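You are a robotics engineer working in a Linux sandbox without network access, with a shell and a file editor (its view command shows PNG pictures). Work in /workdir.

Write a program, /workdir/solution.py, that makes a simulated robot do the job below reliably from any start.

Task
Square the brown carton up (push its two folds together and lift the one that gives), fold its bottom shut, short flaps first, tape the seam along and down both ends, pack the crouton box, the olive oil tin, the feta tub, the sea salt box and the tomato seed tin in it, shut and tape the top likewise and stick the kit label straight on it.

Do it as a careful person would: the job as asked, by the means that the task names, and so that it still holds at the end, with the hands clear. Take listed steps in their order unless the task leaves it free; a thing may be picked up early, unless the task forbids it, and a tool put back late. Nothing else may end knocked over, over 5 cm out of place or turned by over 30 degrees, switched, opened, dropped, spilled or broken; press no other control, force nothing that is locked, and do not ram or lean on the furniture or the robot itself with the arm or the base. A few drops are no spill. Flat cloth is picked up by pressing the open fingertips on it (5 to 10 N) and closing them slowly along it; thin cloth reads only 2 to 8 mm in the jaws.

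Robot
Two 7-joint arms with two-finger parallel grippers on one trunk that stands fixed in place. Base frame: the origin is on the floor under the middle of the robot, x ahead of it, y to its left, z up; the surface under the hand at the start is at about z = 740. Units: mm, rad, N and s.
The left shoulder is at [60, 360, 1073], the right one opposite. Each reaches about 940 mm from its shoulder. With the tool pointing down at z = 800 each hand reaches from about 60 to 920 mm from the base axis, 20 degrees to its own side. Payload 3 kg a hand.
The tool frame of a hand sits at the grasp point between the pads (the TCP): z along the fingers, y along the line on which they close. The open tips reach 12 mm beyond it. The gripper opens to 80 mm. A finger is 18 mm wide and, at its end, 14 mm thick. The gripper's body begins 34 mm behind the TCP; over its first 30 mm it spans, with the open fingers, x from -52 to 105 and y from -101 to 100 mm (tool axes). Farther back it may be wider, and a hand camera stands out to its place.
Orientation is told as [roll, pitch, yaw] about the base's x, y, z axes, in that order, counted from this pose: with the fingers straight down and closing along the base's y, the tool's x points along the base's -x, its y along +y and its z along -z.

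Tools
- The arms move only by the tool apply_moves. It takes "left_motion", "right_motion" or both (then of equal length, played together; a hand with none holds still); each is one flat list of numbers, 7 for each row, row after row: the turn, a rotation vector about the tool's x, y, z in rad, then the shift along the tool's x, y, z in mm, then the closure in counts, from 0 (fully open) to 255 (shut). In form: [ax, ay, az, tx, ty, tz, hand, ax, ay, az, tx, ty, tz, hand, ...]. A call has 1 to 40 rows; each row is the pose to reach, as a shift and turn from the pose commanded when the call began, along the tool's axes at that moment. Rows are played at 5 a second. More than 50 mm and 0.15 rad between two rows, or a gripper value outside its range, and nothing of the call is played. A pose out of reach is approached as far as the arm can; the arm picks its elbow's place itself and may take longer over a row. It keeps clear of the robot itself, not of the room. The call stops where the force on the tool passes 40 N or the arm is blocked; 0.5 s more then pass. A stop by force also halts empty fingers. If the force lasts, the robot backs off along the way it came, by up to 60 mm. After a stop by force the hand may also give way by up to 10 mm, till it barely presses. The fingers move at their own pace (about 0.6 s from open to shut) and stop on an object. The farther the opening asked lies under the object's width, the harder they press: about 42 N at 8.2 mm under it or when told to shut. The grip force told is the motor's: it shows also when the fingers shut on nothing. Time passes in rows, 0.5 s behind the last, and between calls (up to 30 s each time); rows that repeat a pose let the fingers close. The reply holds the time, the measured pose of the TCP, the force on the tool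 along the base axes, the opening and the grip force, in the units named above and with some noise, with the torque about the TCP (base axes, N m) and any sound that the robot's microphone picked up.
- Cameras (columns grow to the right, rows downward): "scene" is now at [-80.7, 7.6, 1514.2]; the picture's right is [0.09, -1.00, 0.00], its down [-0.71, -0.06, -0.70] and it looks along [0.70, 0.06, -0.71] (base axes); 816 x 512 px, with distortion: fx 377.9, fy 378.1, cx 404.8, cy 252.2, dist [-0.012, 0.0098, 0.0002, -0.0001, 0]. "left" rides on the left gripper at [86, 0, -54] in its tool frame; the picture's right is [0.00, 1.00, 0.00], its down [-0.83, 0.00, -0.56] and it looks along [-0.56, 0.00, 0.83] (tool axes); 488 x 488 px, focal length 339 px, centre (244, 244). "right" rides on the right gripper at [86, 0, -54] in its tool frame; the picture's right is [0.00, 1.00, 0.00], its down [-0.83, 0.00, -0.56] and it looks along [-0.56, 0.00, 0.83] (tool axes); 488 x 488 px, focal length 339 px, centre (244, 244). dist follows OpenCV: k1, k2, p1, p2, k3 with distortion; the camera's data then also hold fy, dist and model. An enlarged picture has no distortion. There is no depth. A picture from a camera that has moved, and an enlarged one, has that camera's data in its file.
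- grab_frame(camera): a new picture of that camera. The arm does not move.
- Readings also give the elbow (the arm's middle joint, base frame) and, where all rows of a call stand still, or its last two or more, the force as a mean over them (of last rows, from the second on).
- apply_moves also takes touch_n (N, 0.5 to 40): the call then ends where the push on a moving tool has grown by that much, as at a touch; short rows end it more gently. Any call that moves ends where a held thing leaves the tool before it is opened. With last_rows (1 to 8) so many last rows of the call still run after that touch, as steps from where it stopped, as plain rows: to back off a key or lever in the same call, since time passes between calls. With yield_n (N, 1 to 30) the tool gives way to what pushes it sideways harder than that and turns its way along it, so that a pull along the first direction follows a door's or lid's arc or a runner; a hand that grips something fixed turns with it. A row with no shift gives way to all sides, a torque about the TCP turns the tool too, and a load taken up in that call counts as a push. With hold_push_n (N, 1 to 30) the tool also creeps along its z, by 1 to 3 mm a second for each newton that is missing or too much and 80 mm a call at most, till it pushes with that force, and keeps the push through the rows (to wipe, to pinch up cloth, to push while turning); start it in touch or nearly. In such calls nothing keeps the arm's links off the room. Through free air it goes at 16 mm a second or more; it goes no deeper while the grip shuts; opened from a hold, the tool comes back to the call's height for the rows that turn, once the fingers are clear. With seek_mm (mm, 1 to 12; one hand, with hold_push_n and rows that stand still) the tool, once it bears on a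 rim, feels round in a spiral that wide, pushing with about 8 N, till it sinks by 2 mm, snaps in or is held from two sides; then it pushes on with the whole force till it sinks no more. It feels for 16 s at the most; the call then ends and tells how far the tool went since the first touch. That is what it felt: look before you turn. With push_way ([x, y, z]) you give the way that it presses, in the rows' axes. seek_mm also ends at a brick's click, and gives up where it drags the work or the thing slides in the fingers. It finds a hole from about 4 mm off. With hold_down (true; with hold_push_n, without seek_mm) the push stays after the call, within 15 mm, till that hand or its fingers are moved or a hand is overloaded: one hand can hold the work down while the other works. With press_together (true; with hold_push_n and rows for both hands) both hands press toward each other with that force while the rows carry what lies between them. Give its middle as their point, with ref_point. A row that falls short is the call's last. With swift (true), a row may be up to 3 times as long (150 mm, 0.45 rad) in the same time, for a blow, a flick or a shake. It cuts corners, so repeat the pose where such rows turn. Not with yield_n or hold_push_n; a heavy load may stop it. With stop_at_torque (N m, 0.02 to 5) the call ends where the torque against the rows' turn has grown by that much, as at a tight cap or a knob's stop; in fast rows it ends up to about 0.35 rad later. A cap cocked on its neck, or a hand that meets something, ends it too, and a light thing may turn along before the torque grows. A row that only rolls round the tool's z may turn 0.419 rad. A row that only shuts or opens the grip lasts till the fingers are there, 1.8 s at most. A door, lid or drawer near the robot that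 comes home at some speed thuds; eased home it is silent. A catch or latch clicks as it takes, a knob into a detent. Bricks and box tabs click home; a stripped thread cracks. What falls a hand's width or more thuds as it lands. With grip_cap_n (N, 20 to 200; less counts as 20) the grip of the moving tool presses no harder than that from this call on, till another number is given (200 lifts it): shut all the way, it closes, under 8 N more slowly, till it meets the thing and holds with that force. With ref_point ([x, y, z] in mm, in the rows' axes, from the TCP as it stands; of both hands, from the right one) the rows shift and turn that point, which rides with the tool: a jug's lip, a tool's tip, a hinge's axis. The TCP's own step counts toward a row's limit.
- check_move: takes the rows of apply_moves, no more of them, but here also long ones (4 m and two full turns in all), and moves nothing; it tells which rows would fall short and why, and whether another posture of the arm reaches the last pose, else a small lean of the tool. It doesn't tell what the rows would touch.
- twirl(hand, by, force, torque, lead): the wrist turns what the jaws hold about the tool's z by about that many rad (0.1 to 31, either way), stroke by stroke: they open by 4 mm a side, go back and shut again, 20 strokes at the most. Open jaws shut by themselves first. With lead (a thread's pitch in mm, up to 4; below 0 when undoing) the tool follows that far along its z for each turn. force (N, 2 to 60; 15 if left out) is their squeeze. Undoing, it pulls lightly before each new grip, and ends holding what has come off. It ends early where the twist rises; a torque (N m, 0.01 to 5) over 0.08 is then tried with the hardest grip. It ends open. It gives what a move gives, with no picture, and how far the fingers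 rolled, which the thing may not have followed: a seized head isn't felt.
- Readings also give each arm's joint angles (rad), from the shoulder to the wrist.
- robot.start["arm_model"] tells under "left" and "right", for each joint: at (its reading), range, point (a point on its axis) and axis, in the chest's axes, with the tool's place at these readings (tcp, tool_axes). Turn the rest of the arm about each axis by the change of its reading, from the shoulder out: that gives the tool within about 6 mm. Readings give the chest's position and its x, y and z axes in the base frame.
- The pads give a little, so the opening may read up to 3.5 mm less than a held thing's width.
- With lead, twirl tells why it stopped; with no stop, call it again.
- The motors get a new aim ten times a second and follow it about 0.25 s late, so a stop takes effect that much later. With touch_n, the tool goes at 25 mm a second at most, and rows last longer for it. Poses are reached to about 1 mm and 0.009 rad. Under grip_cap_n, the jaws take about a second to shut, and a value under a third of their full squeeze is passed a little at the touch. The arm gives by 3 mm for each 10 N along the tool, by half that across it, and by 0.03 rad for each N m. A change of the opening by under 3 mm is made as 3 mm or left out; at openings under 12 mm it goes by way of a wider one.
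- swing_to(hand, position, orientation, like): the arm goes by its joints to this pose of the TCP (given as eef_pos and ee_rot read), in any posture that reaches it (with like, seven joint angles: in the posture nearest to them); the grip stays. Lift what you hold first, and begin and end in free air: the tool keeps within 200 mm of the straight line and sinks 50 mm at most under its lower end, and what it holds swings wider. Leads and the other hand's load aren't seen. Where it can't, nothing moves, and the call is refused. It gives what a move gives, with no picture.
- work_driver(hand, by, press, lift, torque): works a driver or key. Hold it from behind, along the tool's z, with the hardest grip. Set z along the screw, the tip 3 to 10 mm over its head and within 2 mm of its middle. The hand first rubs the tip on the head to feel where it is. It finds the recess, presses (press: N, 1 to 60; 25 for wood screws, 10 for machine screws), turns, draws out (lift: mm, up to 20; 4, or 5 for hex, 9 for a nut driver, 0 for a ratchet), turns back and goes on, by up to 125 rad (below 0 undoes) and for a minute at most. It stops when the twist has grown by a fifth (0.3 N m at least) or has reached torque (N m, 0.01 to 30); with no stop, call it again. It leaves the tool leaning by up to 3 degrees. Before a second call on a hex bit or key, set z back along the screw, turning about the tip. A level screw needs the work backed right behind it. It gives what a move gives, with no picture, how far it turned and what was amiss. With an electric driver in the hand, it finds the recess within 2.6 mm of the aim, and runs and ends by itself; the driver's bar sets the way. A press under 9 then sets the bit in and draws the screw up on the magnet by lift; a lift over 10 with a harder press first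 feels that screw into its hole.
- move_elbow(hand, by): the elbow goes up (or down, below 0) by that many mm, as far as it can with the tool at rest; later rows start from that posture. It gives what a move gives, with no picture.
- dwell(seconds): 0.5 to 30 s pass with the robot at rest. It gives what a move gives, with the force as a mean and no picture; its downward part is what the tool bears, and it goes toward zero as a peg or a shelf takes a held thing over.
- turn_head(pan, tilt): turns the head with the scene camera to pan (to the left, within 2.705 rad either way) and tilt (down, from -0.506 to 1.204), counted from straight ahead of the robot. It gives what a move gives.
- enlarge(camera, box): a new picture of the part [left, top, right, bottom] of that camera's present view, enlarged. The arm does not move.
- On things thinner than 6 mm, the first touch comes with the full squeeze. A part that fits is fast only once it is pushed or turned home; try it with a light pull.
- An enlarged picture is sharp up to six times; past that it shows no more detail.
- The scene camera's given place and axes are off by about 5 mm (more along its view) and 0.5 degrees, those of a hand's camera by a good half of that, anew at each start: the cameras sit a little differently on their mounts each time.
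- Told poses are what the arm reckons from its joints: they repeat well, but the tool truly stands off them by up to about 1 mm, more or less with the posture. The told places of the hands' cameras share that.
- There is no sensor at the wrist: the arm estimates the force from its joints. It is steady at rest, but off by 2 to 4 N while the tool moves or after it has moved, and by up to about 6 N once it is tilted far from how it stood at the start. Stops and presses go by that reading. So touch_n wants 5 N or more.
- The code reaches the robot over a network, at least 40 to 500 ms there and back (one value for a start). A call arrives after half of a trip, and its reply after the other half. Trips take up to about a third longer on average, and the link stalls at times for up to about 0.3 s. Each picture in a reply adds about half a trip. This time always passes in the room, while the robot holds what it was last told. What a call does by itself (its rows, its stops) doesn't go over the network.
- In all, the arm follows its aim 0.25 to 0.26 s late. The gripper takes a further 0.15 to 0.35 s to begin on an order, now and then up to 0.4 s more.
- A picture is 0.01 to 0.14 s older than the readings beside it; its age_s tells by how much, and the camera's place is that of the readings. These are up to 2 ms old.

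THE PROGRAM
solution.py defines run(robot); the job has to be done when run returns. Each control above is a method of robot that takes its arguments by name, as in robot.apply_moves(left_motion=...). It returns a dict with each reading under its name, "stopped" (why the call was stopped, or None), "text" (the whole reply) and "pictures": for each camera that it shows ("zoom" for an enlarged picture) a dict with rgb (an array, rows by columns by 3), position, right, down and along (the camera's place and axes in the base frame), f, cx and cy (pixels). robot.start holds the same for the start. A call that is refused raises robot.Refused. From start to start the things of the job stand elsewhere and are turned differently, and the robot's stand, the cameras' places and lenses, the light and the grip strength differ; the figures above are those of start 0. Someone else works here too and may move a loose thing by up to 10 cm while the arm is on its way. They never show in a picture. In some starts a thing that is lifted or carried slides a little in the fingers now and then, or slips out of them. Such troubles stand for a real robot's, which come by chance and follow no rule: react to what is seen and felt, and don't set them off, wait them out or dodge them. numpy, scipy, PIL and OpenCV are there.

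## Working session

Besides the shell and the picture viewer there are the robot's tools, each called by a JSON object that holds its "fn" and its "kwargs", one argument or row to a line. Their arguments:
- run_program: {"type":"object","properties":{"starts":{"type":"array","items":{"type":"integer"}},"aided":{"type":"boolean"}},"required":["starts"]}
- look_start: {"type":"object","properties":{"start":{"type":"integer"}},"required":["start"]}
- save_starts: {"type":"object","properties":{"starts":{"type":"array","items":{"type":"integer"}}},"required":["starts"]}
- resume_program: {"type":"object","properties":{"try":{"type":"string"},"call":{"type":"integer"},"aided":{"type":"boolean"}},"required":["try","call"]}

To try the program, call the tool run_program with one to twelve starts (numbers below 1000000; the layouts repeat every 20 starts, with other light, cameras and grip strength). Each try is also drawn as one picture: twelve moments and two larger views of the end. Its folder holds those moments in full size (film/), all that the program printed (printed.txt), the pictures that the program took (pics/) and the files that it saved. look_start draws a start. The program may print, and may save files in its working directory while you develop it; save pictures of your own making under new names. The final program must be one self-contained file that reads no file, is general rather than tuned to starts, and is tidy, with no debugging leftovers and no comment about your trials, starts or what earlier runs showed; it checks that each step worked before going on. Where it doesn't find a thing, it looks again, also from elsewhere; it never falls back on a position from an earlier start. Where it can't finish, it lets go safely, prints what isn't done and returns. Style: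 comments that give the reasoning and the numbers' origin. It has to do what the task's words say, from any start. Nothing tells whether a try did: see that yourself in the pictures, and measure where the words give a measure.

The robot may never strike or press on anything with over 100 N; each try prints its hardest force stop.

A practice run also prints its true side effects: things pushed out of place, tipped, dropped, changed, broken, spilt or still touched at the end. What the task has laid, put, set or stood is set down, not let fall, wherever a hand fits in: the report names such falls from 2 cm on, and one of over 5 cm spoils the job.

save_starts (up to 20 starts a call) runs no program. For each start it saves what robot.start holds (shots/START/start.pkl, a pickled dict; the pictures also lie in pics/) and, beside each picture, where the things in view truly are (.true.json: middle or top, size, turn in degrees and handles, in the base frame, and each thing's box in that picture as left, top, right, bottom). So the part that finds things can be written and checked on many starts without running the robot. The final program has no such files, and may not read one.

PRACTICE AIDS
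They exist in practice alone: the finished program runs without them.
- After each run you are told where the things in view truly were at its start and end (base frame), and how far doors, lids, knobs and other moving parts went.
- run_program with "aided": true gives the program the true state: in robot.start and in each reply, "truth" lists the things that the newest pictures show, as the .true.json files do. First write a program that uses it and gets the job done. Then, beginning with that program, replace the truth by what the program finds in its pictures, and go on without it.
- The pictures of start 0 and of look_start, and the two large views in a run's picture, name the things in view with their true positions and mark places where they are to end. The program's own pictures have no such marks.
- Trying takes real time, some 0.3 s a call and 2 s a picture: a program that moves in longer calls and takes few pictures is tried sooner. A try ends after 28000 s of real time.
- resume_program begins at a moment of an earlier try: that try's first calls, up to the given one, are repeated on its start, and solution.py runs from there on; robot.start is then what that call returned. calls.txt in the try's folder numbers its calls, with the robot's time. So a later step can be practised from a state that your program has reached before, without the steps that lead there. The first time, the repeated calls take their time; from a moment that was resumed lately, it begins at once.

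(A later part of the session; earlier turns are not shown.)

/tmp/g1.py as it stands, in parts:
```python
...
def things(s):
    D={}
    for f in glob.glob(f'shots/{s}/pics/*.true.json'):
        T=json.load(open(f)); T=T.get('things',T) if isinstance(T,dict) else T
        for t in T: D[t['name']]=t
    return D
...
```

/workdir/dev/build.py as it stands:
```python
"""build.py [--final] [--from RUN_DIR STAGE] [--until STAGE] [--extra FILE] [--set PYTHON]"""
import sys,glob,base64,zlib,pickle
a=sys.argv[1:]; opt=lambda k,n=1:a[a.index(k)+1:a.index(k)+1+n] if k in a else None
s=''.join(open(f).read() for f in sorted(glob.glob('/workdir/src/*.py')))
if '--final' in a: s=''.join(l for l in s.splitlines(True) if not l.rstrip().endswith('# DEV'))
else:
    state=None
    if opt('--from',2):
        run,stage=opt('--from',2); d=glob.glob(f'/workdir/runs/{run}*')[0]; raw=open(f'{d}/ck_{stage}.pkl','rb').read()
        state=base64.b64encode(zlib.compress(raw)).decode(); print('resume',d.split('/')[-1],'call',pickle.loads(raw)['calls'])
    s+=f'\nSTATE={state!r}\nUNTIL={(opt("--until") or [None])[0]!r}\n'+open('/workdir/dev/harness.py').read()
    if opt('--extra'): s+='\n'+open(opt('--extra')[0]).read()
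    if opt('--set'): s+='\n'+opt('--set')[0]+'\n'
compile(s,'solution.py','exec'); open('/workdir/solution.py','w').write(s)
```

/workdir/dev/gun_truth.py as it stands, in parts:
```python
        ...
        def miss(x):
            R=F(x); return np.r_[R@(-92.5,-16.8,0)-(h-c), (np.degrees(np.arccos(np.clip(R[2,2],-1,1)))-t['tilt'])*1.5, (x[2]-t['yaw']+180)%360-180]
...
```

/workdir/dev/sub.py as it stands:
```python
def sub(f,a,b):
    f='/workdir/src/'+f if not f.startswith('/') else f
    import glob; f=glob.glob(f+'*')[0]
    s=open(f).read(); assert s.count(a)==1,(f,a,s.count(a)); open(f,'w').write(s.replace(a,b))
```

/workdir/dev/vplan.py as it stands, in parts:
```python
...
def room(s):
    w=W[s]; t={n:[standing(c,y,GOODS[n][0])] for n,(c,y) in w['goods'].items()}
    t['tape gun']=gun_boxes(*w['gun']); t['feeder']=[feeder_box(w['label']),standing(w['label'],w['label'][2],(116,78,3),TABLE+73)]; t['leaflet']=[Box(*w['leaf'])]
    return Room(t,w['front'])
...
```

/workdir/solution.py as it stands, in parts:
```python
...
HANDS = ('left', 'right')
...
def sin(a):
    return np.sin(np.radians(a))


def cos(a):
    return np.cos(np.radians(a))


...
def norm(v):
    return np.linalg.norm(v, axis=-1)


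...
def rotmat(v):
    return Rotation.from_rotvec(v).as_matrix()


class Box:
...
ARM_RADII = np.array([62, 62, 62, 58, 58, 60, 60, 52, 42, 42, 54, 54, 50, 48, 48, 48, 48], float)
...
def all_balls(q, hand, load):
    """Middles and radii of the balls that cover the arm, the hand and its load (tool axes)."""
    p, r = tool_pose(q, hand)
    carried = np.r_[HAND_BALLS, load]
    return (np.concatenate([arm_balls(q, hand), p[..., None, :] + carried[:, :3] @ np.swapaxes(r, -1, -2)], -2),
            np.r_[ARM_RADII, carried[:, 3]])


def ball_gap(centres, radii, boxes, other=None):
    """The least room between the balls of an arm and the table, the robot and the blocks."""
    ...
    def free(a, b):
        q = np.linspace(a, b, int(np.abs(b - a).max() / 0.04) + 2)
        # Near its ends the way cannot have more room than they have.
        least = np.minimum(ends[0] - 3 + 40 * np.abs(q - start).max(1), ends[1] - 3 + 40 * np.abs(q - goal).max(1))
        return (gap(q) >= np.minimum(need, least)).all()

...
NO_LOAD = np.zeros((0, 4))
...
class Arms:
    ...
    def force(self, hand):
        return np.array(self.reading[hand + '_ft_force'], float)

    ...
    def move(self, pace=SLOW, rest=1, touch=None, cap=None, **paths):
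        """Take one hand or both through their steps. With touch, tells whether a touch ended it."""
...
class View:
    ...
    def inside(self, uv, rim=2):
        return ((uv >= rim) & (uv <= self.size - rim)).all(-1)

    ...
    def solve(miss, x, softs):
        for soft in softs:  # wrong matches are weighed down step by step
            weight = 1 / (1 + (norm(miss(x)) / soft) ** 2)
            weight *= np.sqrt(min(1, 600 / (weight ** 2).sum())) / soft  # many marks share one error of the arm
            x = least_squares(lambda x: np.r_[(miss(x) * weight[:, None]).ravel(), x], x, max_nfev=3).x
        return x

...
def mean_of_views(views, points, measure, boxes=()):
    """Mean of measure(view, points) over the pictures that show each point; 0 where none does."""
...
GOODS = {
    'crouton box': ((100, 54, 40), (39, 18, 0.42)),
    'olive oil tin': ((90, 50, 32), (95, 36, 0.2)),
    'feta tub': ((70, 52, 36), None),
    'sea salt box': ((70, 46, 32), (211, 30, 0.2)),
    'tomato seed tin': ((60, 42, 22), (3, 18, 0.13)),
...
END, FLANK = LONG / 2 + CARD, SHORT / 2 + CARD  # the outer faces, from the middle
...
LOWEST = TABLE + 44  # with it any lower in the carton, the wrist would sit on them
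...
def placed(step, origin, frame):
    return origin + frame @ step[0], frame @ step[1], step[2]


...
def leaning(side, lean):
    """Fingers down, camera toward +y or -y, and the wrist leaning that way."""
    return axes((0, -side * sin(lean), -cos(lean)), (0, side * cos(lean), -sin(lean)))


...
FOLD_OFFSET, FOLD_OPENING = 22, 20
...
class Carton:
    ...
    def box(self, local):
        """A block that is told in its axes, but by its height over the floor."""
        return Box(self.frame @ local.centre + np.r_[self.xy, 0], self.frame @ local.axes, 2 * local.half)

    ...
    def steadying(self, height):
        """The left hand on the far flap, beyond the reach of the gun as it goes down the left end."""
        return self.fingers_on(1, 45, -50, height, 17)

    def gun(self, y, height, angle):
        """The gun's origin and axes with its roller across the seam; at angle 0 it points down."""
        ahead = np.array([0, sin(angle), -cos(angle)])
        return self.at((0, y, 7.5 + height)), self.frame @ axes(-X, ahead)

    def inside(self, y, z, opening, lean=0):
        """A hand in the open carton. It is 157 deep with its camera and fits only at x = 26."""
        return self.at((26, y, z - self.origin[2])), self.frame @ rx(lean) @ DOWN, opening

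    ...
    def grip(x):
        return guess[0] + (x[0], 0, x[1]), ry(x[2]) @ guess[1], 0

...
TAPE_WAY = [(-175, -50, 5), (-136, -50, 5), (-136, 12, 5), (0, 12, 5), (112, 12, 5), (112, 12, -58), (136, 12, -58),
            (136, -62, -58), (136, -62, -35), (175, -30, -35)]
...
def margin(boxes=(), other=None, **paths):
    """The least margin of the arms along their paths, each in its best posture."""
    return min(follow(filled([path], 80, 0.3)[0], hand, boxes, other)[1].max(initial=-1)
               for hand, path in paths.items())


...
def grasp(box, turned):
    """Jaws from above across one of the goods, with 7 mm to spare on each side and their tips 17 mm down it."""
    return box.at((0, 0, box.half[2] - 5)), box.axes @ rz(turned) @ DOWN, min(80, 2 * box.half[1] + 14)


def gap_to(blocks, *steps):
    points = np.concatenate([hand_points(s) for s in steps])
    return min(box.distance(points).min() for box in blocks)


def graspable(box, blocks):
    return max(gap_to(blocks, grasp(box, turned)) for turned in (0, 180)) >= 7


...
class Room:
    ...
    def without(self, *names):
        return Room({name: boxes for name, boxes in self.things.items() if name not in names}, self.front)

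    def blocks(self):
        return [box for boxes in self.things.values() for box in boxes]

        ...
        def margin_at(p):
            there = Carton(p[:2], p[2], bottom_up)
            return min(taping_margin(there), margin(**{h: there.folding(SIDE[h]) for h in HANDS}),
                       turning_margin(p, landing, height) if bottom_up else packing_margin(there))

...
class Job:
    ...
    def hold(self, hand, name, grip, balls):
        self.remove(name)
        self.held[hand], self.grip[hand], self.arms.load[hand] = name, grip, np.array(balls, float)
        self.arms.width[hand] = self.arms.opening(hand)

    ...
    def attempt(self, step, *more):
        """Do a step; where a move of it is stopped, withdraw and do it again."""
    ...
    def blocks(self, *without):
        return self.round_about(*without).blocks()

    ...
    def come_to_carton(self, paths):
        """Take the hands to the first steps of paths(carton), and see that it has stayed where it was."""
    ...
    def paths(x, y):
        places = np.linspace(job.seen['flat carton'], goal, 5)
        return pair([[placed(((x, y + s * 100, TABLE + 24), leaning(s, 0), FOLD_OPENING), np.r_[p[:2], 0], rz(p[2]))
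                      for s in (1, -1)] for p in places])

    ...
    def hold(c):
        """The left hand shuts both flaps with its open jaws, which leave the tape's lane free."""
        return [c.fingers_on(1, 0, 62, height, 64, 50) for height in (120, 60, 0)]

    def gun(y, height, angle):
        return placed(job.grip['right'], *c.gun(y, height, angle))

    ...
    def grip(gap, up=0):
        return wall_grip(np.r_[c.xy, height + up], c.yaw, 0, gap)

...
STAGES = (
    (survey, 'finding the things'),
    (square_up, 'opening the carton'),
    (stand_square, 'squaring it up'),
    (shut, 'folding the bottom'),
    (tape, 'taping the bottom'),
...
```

```bash
cd /workdir && cat dev/sub.py; cat > dev/unused.py <<'E'
import ast,re,collections
s=open('/workdir/solution.py').read(); t=ast.parse(s)
loads=collections.Counter()
for n in ast.walk(t):
    if isinstance(n,ast.Name) and isinstance(n.ctx,ast.Load): loads[n.id]+=1
    if isinstance(n,ast.Attribute) and isinstance(n.ctx,ast.Load): loads[n.attr]+=1
defs=[]
for n in ast.walk(t):
    if isinstance(n,(ast.FunctionDef,ast.ClassDef)): defs.append((n.name,n.lineno))
    if isinstance(n,(ast.Import,ast.ImportFrom)): defs+=[((a.asname or a.name),n.lineno) for a in n.names]
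    if isinstance(n,ast.Name) and isinstance(n.ctx,ast.Store): defs.append((n.id,n.lineno))
    if isinstance(n,ast.Attribute) and isinstance(n.ctx,ast.Store): defs.append((n.attr,n.lineno))
print('unused',[(d,l) for d,l in defs if not loads[d] and d!='_' and not d.startswith('__')])
# per function unused locals / args
for f in ast.walk(t):
    if isinstance(f,ast.FunctionDef):
        ld={n.id for n in ast.walk(f) if isinstance(n,ast.Name) and isinstance(n.ctx,ast.Load)}
        st={n.id for n in ast.walk(f) if isinstance(n,ast.Name) and isinstance(n.ctx,ast.Store)}|{a.arg for a in f.args.args}
        u=st-ld-{'_','self'}
        if u: print(f.name,f.lineno,u)
# undefined names
import builtins
alld={d for d,_ in defs}|{a.arg for n in ast.walk(t) if isinstance(n,ast.arguments) for a in n.args+n.kwonlyargs+[x for x in (n.vararg,n.kwarg) if x]}|set(dir(builtins))|{n.name for n in ast.walk(t) if isinstance(n,ast.ExceptHandler)}
print('undefined',{n.id for n in ast.walk(t) if isinstance(n,ast.Name) and n.id not in alld})
top=collections.Counter(n.name for n in t.body if isinstance(n,(ast.FunctionDef,ast.ClassDef)))
for n in t.body:
    if isinstance(n,ast.Assign):
        for x in ast.walk(n):
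            if isinstance(x,ast.Name) and isinstance(x.ctx,ast.Store) and x.id.isupper(): top[x.id]+=1
print('twice',[k for k,v in top.items() if v>1])
for i,l in enumerate(s.splitlines(),1):
    if len(l)>120: print(i,len(l),l)
E
./py dev/unused.py
```

```text
def sub(f,a,b):
    f='/workdir/src/'+f if not f.startswith('/') else f
    import glob; f=glob.glob(f+'*')[0]
    s=open(f).read(); assert s.count(a)==1,(f,a,s.count(a)); open(f,'w').write(s.replace(a,b))
unused []
filled 372 {'o'}
open_tube 2094 {'free'}
turn_upright 2510 {'free'}
undefined set()
twice []
284 121             effect = np.concatenate([np.cross(about, lever) / 300, about], -1) * free[..., None]  # 300 mm count as 1 rad
286 126             q = q + (effect @ np.linalg.solve(np.swapaxes(effect, 1, 2) @ effect + 1e-4 * np.eye(6), miss[..., None]))[..., 0]
290 126         worst = np.minimum.reduce([worst, joint_margin(q), 0.4 - 20 * norm(miss), ball_gap(balls, ARM_RADII, (), other) / 100,
981 121     green, orange = (mean_of_views(views, origins[:, None] + points @ np.swapaxes(frames, 1, 2), measure, others).mean(1)
1229 122     return [placed(tip_on((-FOLD_OFFSET, s * (FLANK + gap), 8 * s), s * Y, leaning(s, lean), FOLD_OPENING), centre, frame)
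1501 121     return min(follow(filled([path], 80, 0.3)[0], hand, boxes, other)[1].max(initial=-1) for hand, path in paths.items())
1518 126     return min(worst.max(), margin((), all_balls(crossing, 'right', NO_LOAD), left=[c.steadying(70), c.steadying(-8)]) - 0.08)
1613 127                 cost = cost + np.where(s > 3, 200 - 100 * graspable(self.things[name][0], self.without(name).blocks()), 10 * s)
1620 131             least, best = min((least, best), (cost[i] + np.interp(margin_at(places[i]), (-1, 0, 0.1, 0.2), (3000, 400, 60, 0)), i))
1644 129             free = [gap(underside([step])) > ROOM_NEEDED for step in (grasp(box, 0), grasp(box, 180)) if gap_to(fixed, step) > 7]
1671 122         """The height of the grip; the places from and to which the carton is turned over, and where it is then packed."""
1971 129         for other in sorted(GOODS.keys() & job.room.things.keys() - {name}, key=lambda n: norm(job.seen[n].centre - box.centre)):
1989 125     return [step] + [placed(shifted(step, -edge, 0), edge, rotmat(np.radians(a) * step[1][:, 1])) for a in range(11, 56, 11)]
2006 125             return [tipping(box, step) if box.half[2] > box.half[0] else [step] for step in (grasp(box, 0), grasp(box, 180))]
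2431 127     c = job.come_to_carton(lambda c: {'right': [placed(job.grip['right'], *c.gun(*way)) for way in [(-175, 80, 5)] + TAPE_WAY],
2454 129     arms.move(6, right=[gun(wall, -3, 5)] + [gun(-END - (-END - wall) * cos(a), -3 + 12.5 * sin(a), 5) for a in (20, 45, 70, 90)]
2577 126         arms.move(6, **{hand: [c.inside(0, LOWEST, 0)] + [c.inside(last * u, LOWEST, 80 * u) for u in np.linspace(0, 1, 12)]})
2697 127     x, quality = fit(lambda x: (c.at(LABEL_EDGES @ rz(x[2] - 90).T + (x[0], x[1], 8)), []), (-42, 0, 0), (7, 12, 5), job.views)
2713 171           (stand_square, 'standing it where it is packed'), (pack, 'packing'), (shut, 'folding the top'), (tape, 'taping the top'), (stick_label, 'sticking on the label'))
```

```bash
cd /workdir && cp -r src /tmp/src_before_tidy && cat > x/tidy1.py <<'E'
from sub import sub
sub('10_', """            effect = np.concatenate([np.cross(about, lever) / 300, about], -1) * free[..., None]  # 300 mm count as 1 rad
""", """            # 300 mm count as 1 rad.
            effect = np.concatenate([np.cross(about, lever) / 300, about], -1) * free[..., None]
""")
sub('10_', """            q = q + (effect @ np.linalg.solve(np.swapaxes(effect, 1, 2) @ effect + 1e-4 * np.eye(6), miss[..., None]))[..., 0]
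""", """            damped = np.swapaxes(effect, 1, 2) @ effect + 1e-4 * np.eye(6)
            q = q + (effect @ np.linalg.solve(damped, miss[..., None]))[..., 0]
""")
sub('10_', """0.4 - 20 * norm(miss), ball_gap(balls, ARM_RADII, (), other) / 100,
""", """0.4 - 20 * norm(miss),
                                   ball_gap(balls, ARM_RADII, (), other) / 100,
""")
sub('35_', """    green, orange = (mean_of_views(views, origins[:, None] + points @ np.swapaxes(frames, 1, 2), measure, others).mean(1)
""", """    turned = np.swapaxes(frames, 1, 2)
    green, orange = (mean_of_views(views, origins[:, None] + points @ turned, measure, others).mean(1)
""")
sub('40_', """s * Y, leaning(s, lean), FOLD_OPENING), centre, frame)
            for s in (1, -1)]""", """s * Y, leaning(s, lean), FOLD_OPENING),
                   centre, frame) for s in (1, -1)]""")
sub('45_', """[1].max(initial=-1) for hand, path in paths.items())""", """[1].max(initial=-1)
               for hand, path in paths.items())""")
sub('45_', """    return min(worst.max(), margin((), all_balls(crossing, 'right', NO_LOAD), left=[c.steadying(70), c.steadying(-8)]) - 0.08)
""", """    holding = margin((), all_balls(crossing, 'right', NO_LOAD), left=[c.steadying(70), c.steadying(-8)])
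    return min(worst.max(), holding - 0.08)
""")
sub('45_', """                cost = cost + np.where(s > 3, 200 - 100 * graspable(self.things[name][0], self.without(name).blocks()), 10 * s)
""", """                handy = graspable(self.things[name][0], self.without(name).blocks())
                cost = cost + np.where(s > 3, 100 if handy else 200, 10 * s)
""")
sub('45_', """            least, best = min((least, best), (cost[i] + np.interp(margin_at(places[i]), (-1, 0, 0.1, 0.2), (3000, 400, 60, 0)), i))
""", """            strain = np.interp(margin_at(places[i]), (-1, 0, 0.1, 0.2), (3000, 400, 60, 0))
            least, best = min((least, best), (cost[i] + strain, i))
""")
sub('45_', """ for step in (grasp(box, 0), grasp(box, 180)) if gap_to(fixed, step) > 7]""", """ for step in (grasp(box, 0), grasp(box, 180))
                    if gap_to(fixed, step) > 7]""")
sub('45_', '''"""The height of the grip; the places from and to which the carton is turned over, and where it is then packed."""''',
 '''"""The grip's height; the places from and to which the carton is turned over, and where it is then packed."""''')
sub('55_', """        for other in sorted(GOODS.keys() & job.room.things.keys() - {name}, key=lambda n: norm(job.seen[n].centre - box.centre)):
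""", """        others = GOODS.keys() & job.room.things.keys() - {name}
        for other in sorted(others, key=lambda n: norm(job.seen[n].centre - box.centre)):
""")
sub('55_', """rotmat(np.radians(a) * step[1][:, 1])) for a in range(11, 56, 11)]""", """rotmat(np.radians(a) * step[1][:, 1]))
                     for a in range(11, 56, 11)]""")
sub('55_', """else [step] for step in (grasp(box, 0), grasp(box, 180))]""", """else [step]
                    for step in (grasp(box, 0), grasp(box, 180))]""")
sub('67_', """    c = job.come_to_carton(lambda c: {'right': [placed(job.grip['right'], *c.gun(*way)) for way in [(-175, 80, 5)] + TAPE_WAY],
                                      'left': hold(c)})
""", """    c = job.come_to_carton(lambda c: {
        'right': [placed(job.grip['right'], *c.gun(*way)) for way in [(-175, 80, 5)] + TAPE_WAY], 'left': hold(c)})
""")
sub('67_', """    arms.move(6, right=[gun(wall, -3, 5)] + [gun(-END - (-END - wall) * cos(a), -3 + 12.5 * sin(a), 5) for a in (20, 45, 70, 90)]
              + [gun(-105, 9.5, 5)])
""", """    corner = [gun(-END + (END + wall) * cos(a), -3 + 12.5 * sin(a), 5) for a in (0, 20, 45, 70, 90)]
    arms.move(6, right=corner + [gun(-105, 9.5, 5)])
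""")
sub('70_', """        arms.move(6, **{hand: [c.inside(0, LOWEST, 0)] + [c.inside(last * u, LOWEST, 80 * u) for u in np.linspace(0, 1, 12)]})
""", """        spreading = [c.inside(last * u, LOWEST, 80 * u) for u in np.linspace(0, 1, 12)]
        arms.move(6, **{hand: [c.inside(0, LOWEST, 0)] + spreading})
""")
sub('75_', """[]), (-42, 0, 0), (7, 12, 5), job.views)""", """[]),
                     (-42, 0, 0), (7, 12, 5), job.views)""")
sub('60_', """    free = {h: arms.force(h) for h in HANDS}
""", """    free = {h: arms.force(h) for h in HANDS}  # DEV
""")
sub('70_', """    free = {h: arms.force(h) for h in HANDS}
""", """    free = {h: arms.force(h) for h in HANDS}  # DEV
""")
sub('90_', """STAGES = ((survey, 'finding the things'), (square_up, 'opening the carton'), (stand_square, 'squaring it up'),
          (shut, 'folding the bottom'), (tape, 'taping the bottom'), (turn_upright, 'turning it upright'),
          (stand_square, 'standing it where it is packed'), (pack, 'packing'), (shut, 'folding the top'), (tape, 'taping the top'), (stick_label, 'sticking on the label'))
""", """STAGES = (
    (survey, 'finding the things'),
    (square_up, 'opening the carton'),
    (stand_square, 'squaring it up'),
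    (shut, 'folding the bottom'),
    (tape, 'taping the bottom'),
    (turn_upright, 'turning it upright'),
    (stand_square, 'standing it where it is packed'),
    (pack, 'packing'),
    (shut, 'folding the top'),
    (tape, 'taping the top'),
    (stick_label, 'sticking on the label'),
)
""")
sub('90_', """        except Unfinished as why:
            print(f'Not done ({why}):', ', '.join(words for _, words in STAGES[i:]))
            with contextlib.suppress(Unfinished):
                job.attempt(give_up)
""", """        except Exception as why:  # whatever has gone wrong, the hands must not be left in the work
            print(f'Not done ({why}):', ', '.join(words for _, words in STAGES[i:]))
            with contextlib.suppress(Unfinished):
                job.attempt(give_up)
""")
E
./py x/tidy1.py && ./py dev/build.py --final && ./py dev/unused.py; tail -45 solution.py
```

```text
unused []
filled 375 {'o'}
undefined set()
twice []
    job.stand_by(*HANDS)


# ---------------------------------------------------------------------------------------------
# The whole job

STAGES = (
    (survey, 'finding the things'),
    (square_up, 'opening the carton'),
    (stand_square, 'squaring it up'),
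    (shut, 'folding the bottom'),
    (tape, 'taping the bottom'),
    (turn_upright, 'turning it upright'),
    (stand_square, 'standing it where it is packed'),
    (pack, 'packing'),
    (shut, 'folding the top'),
    (tape, 'taping the top'),
    (stick_label, 'sticking on the label'),
)


def give_up(job):
    """Set down what the hands hold, and take them out of the work."""
    job.withdraw('')
    for hand, name in list(job.held.items()):
        if name == 'tape gun':
            put_gun_back(job)
        elif name in GOODS:
            set_aside(job, name)
        else:
            job.let_go(hand, 40)
    job.stand_by(*HANDS)


def run(robot):
    job = Job(robot)
    for i, (stage, _) in enumerate(STAGES):
        try:
            job.attempt(stage)
        except Exception as why:  # whatever has gone wrong, the hands must not be left in the work
            print(f'Not done ({why}):', ', '.join(words for _, words in STAGES[i:]))
            with contextlib.suppress(Unfinished):
                job.attempt(give_up)
            return
    print('The carton is packed, taped and labelled.')
```

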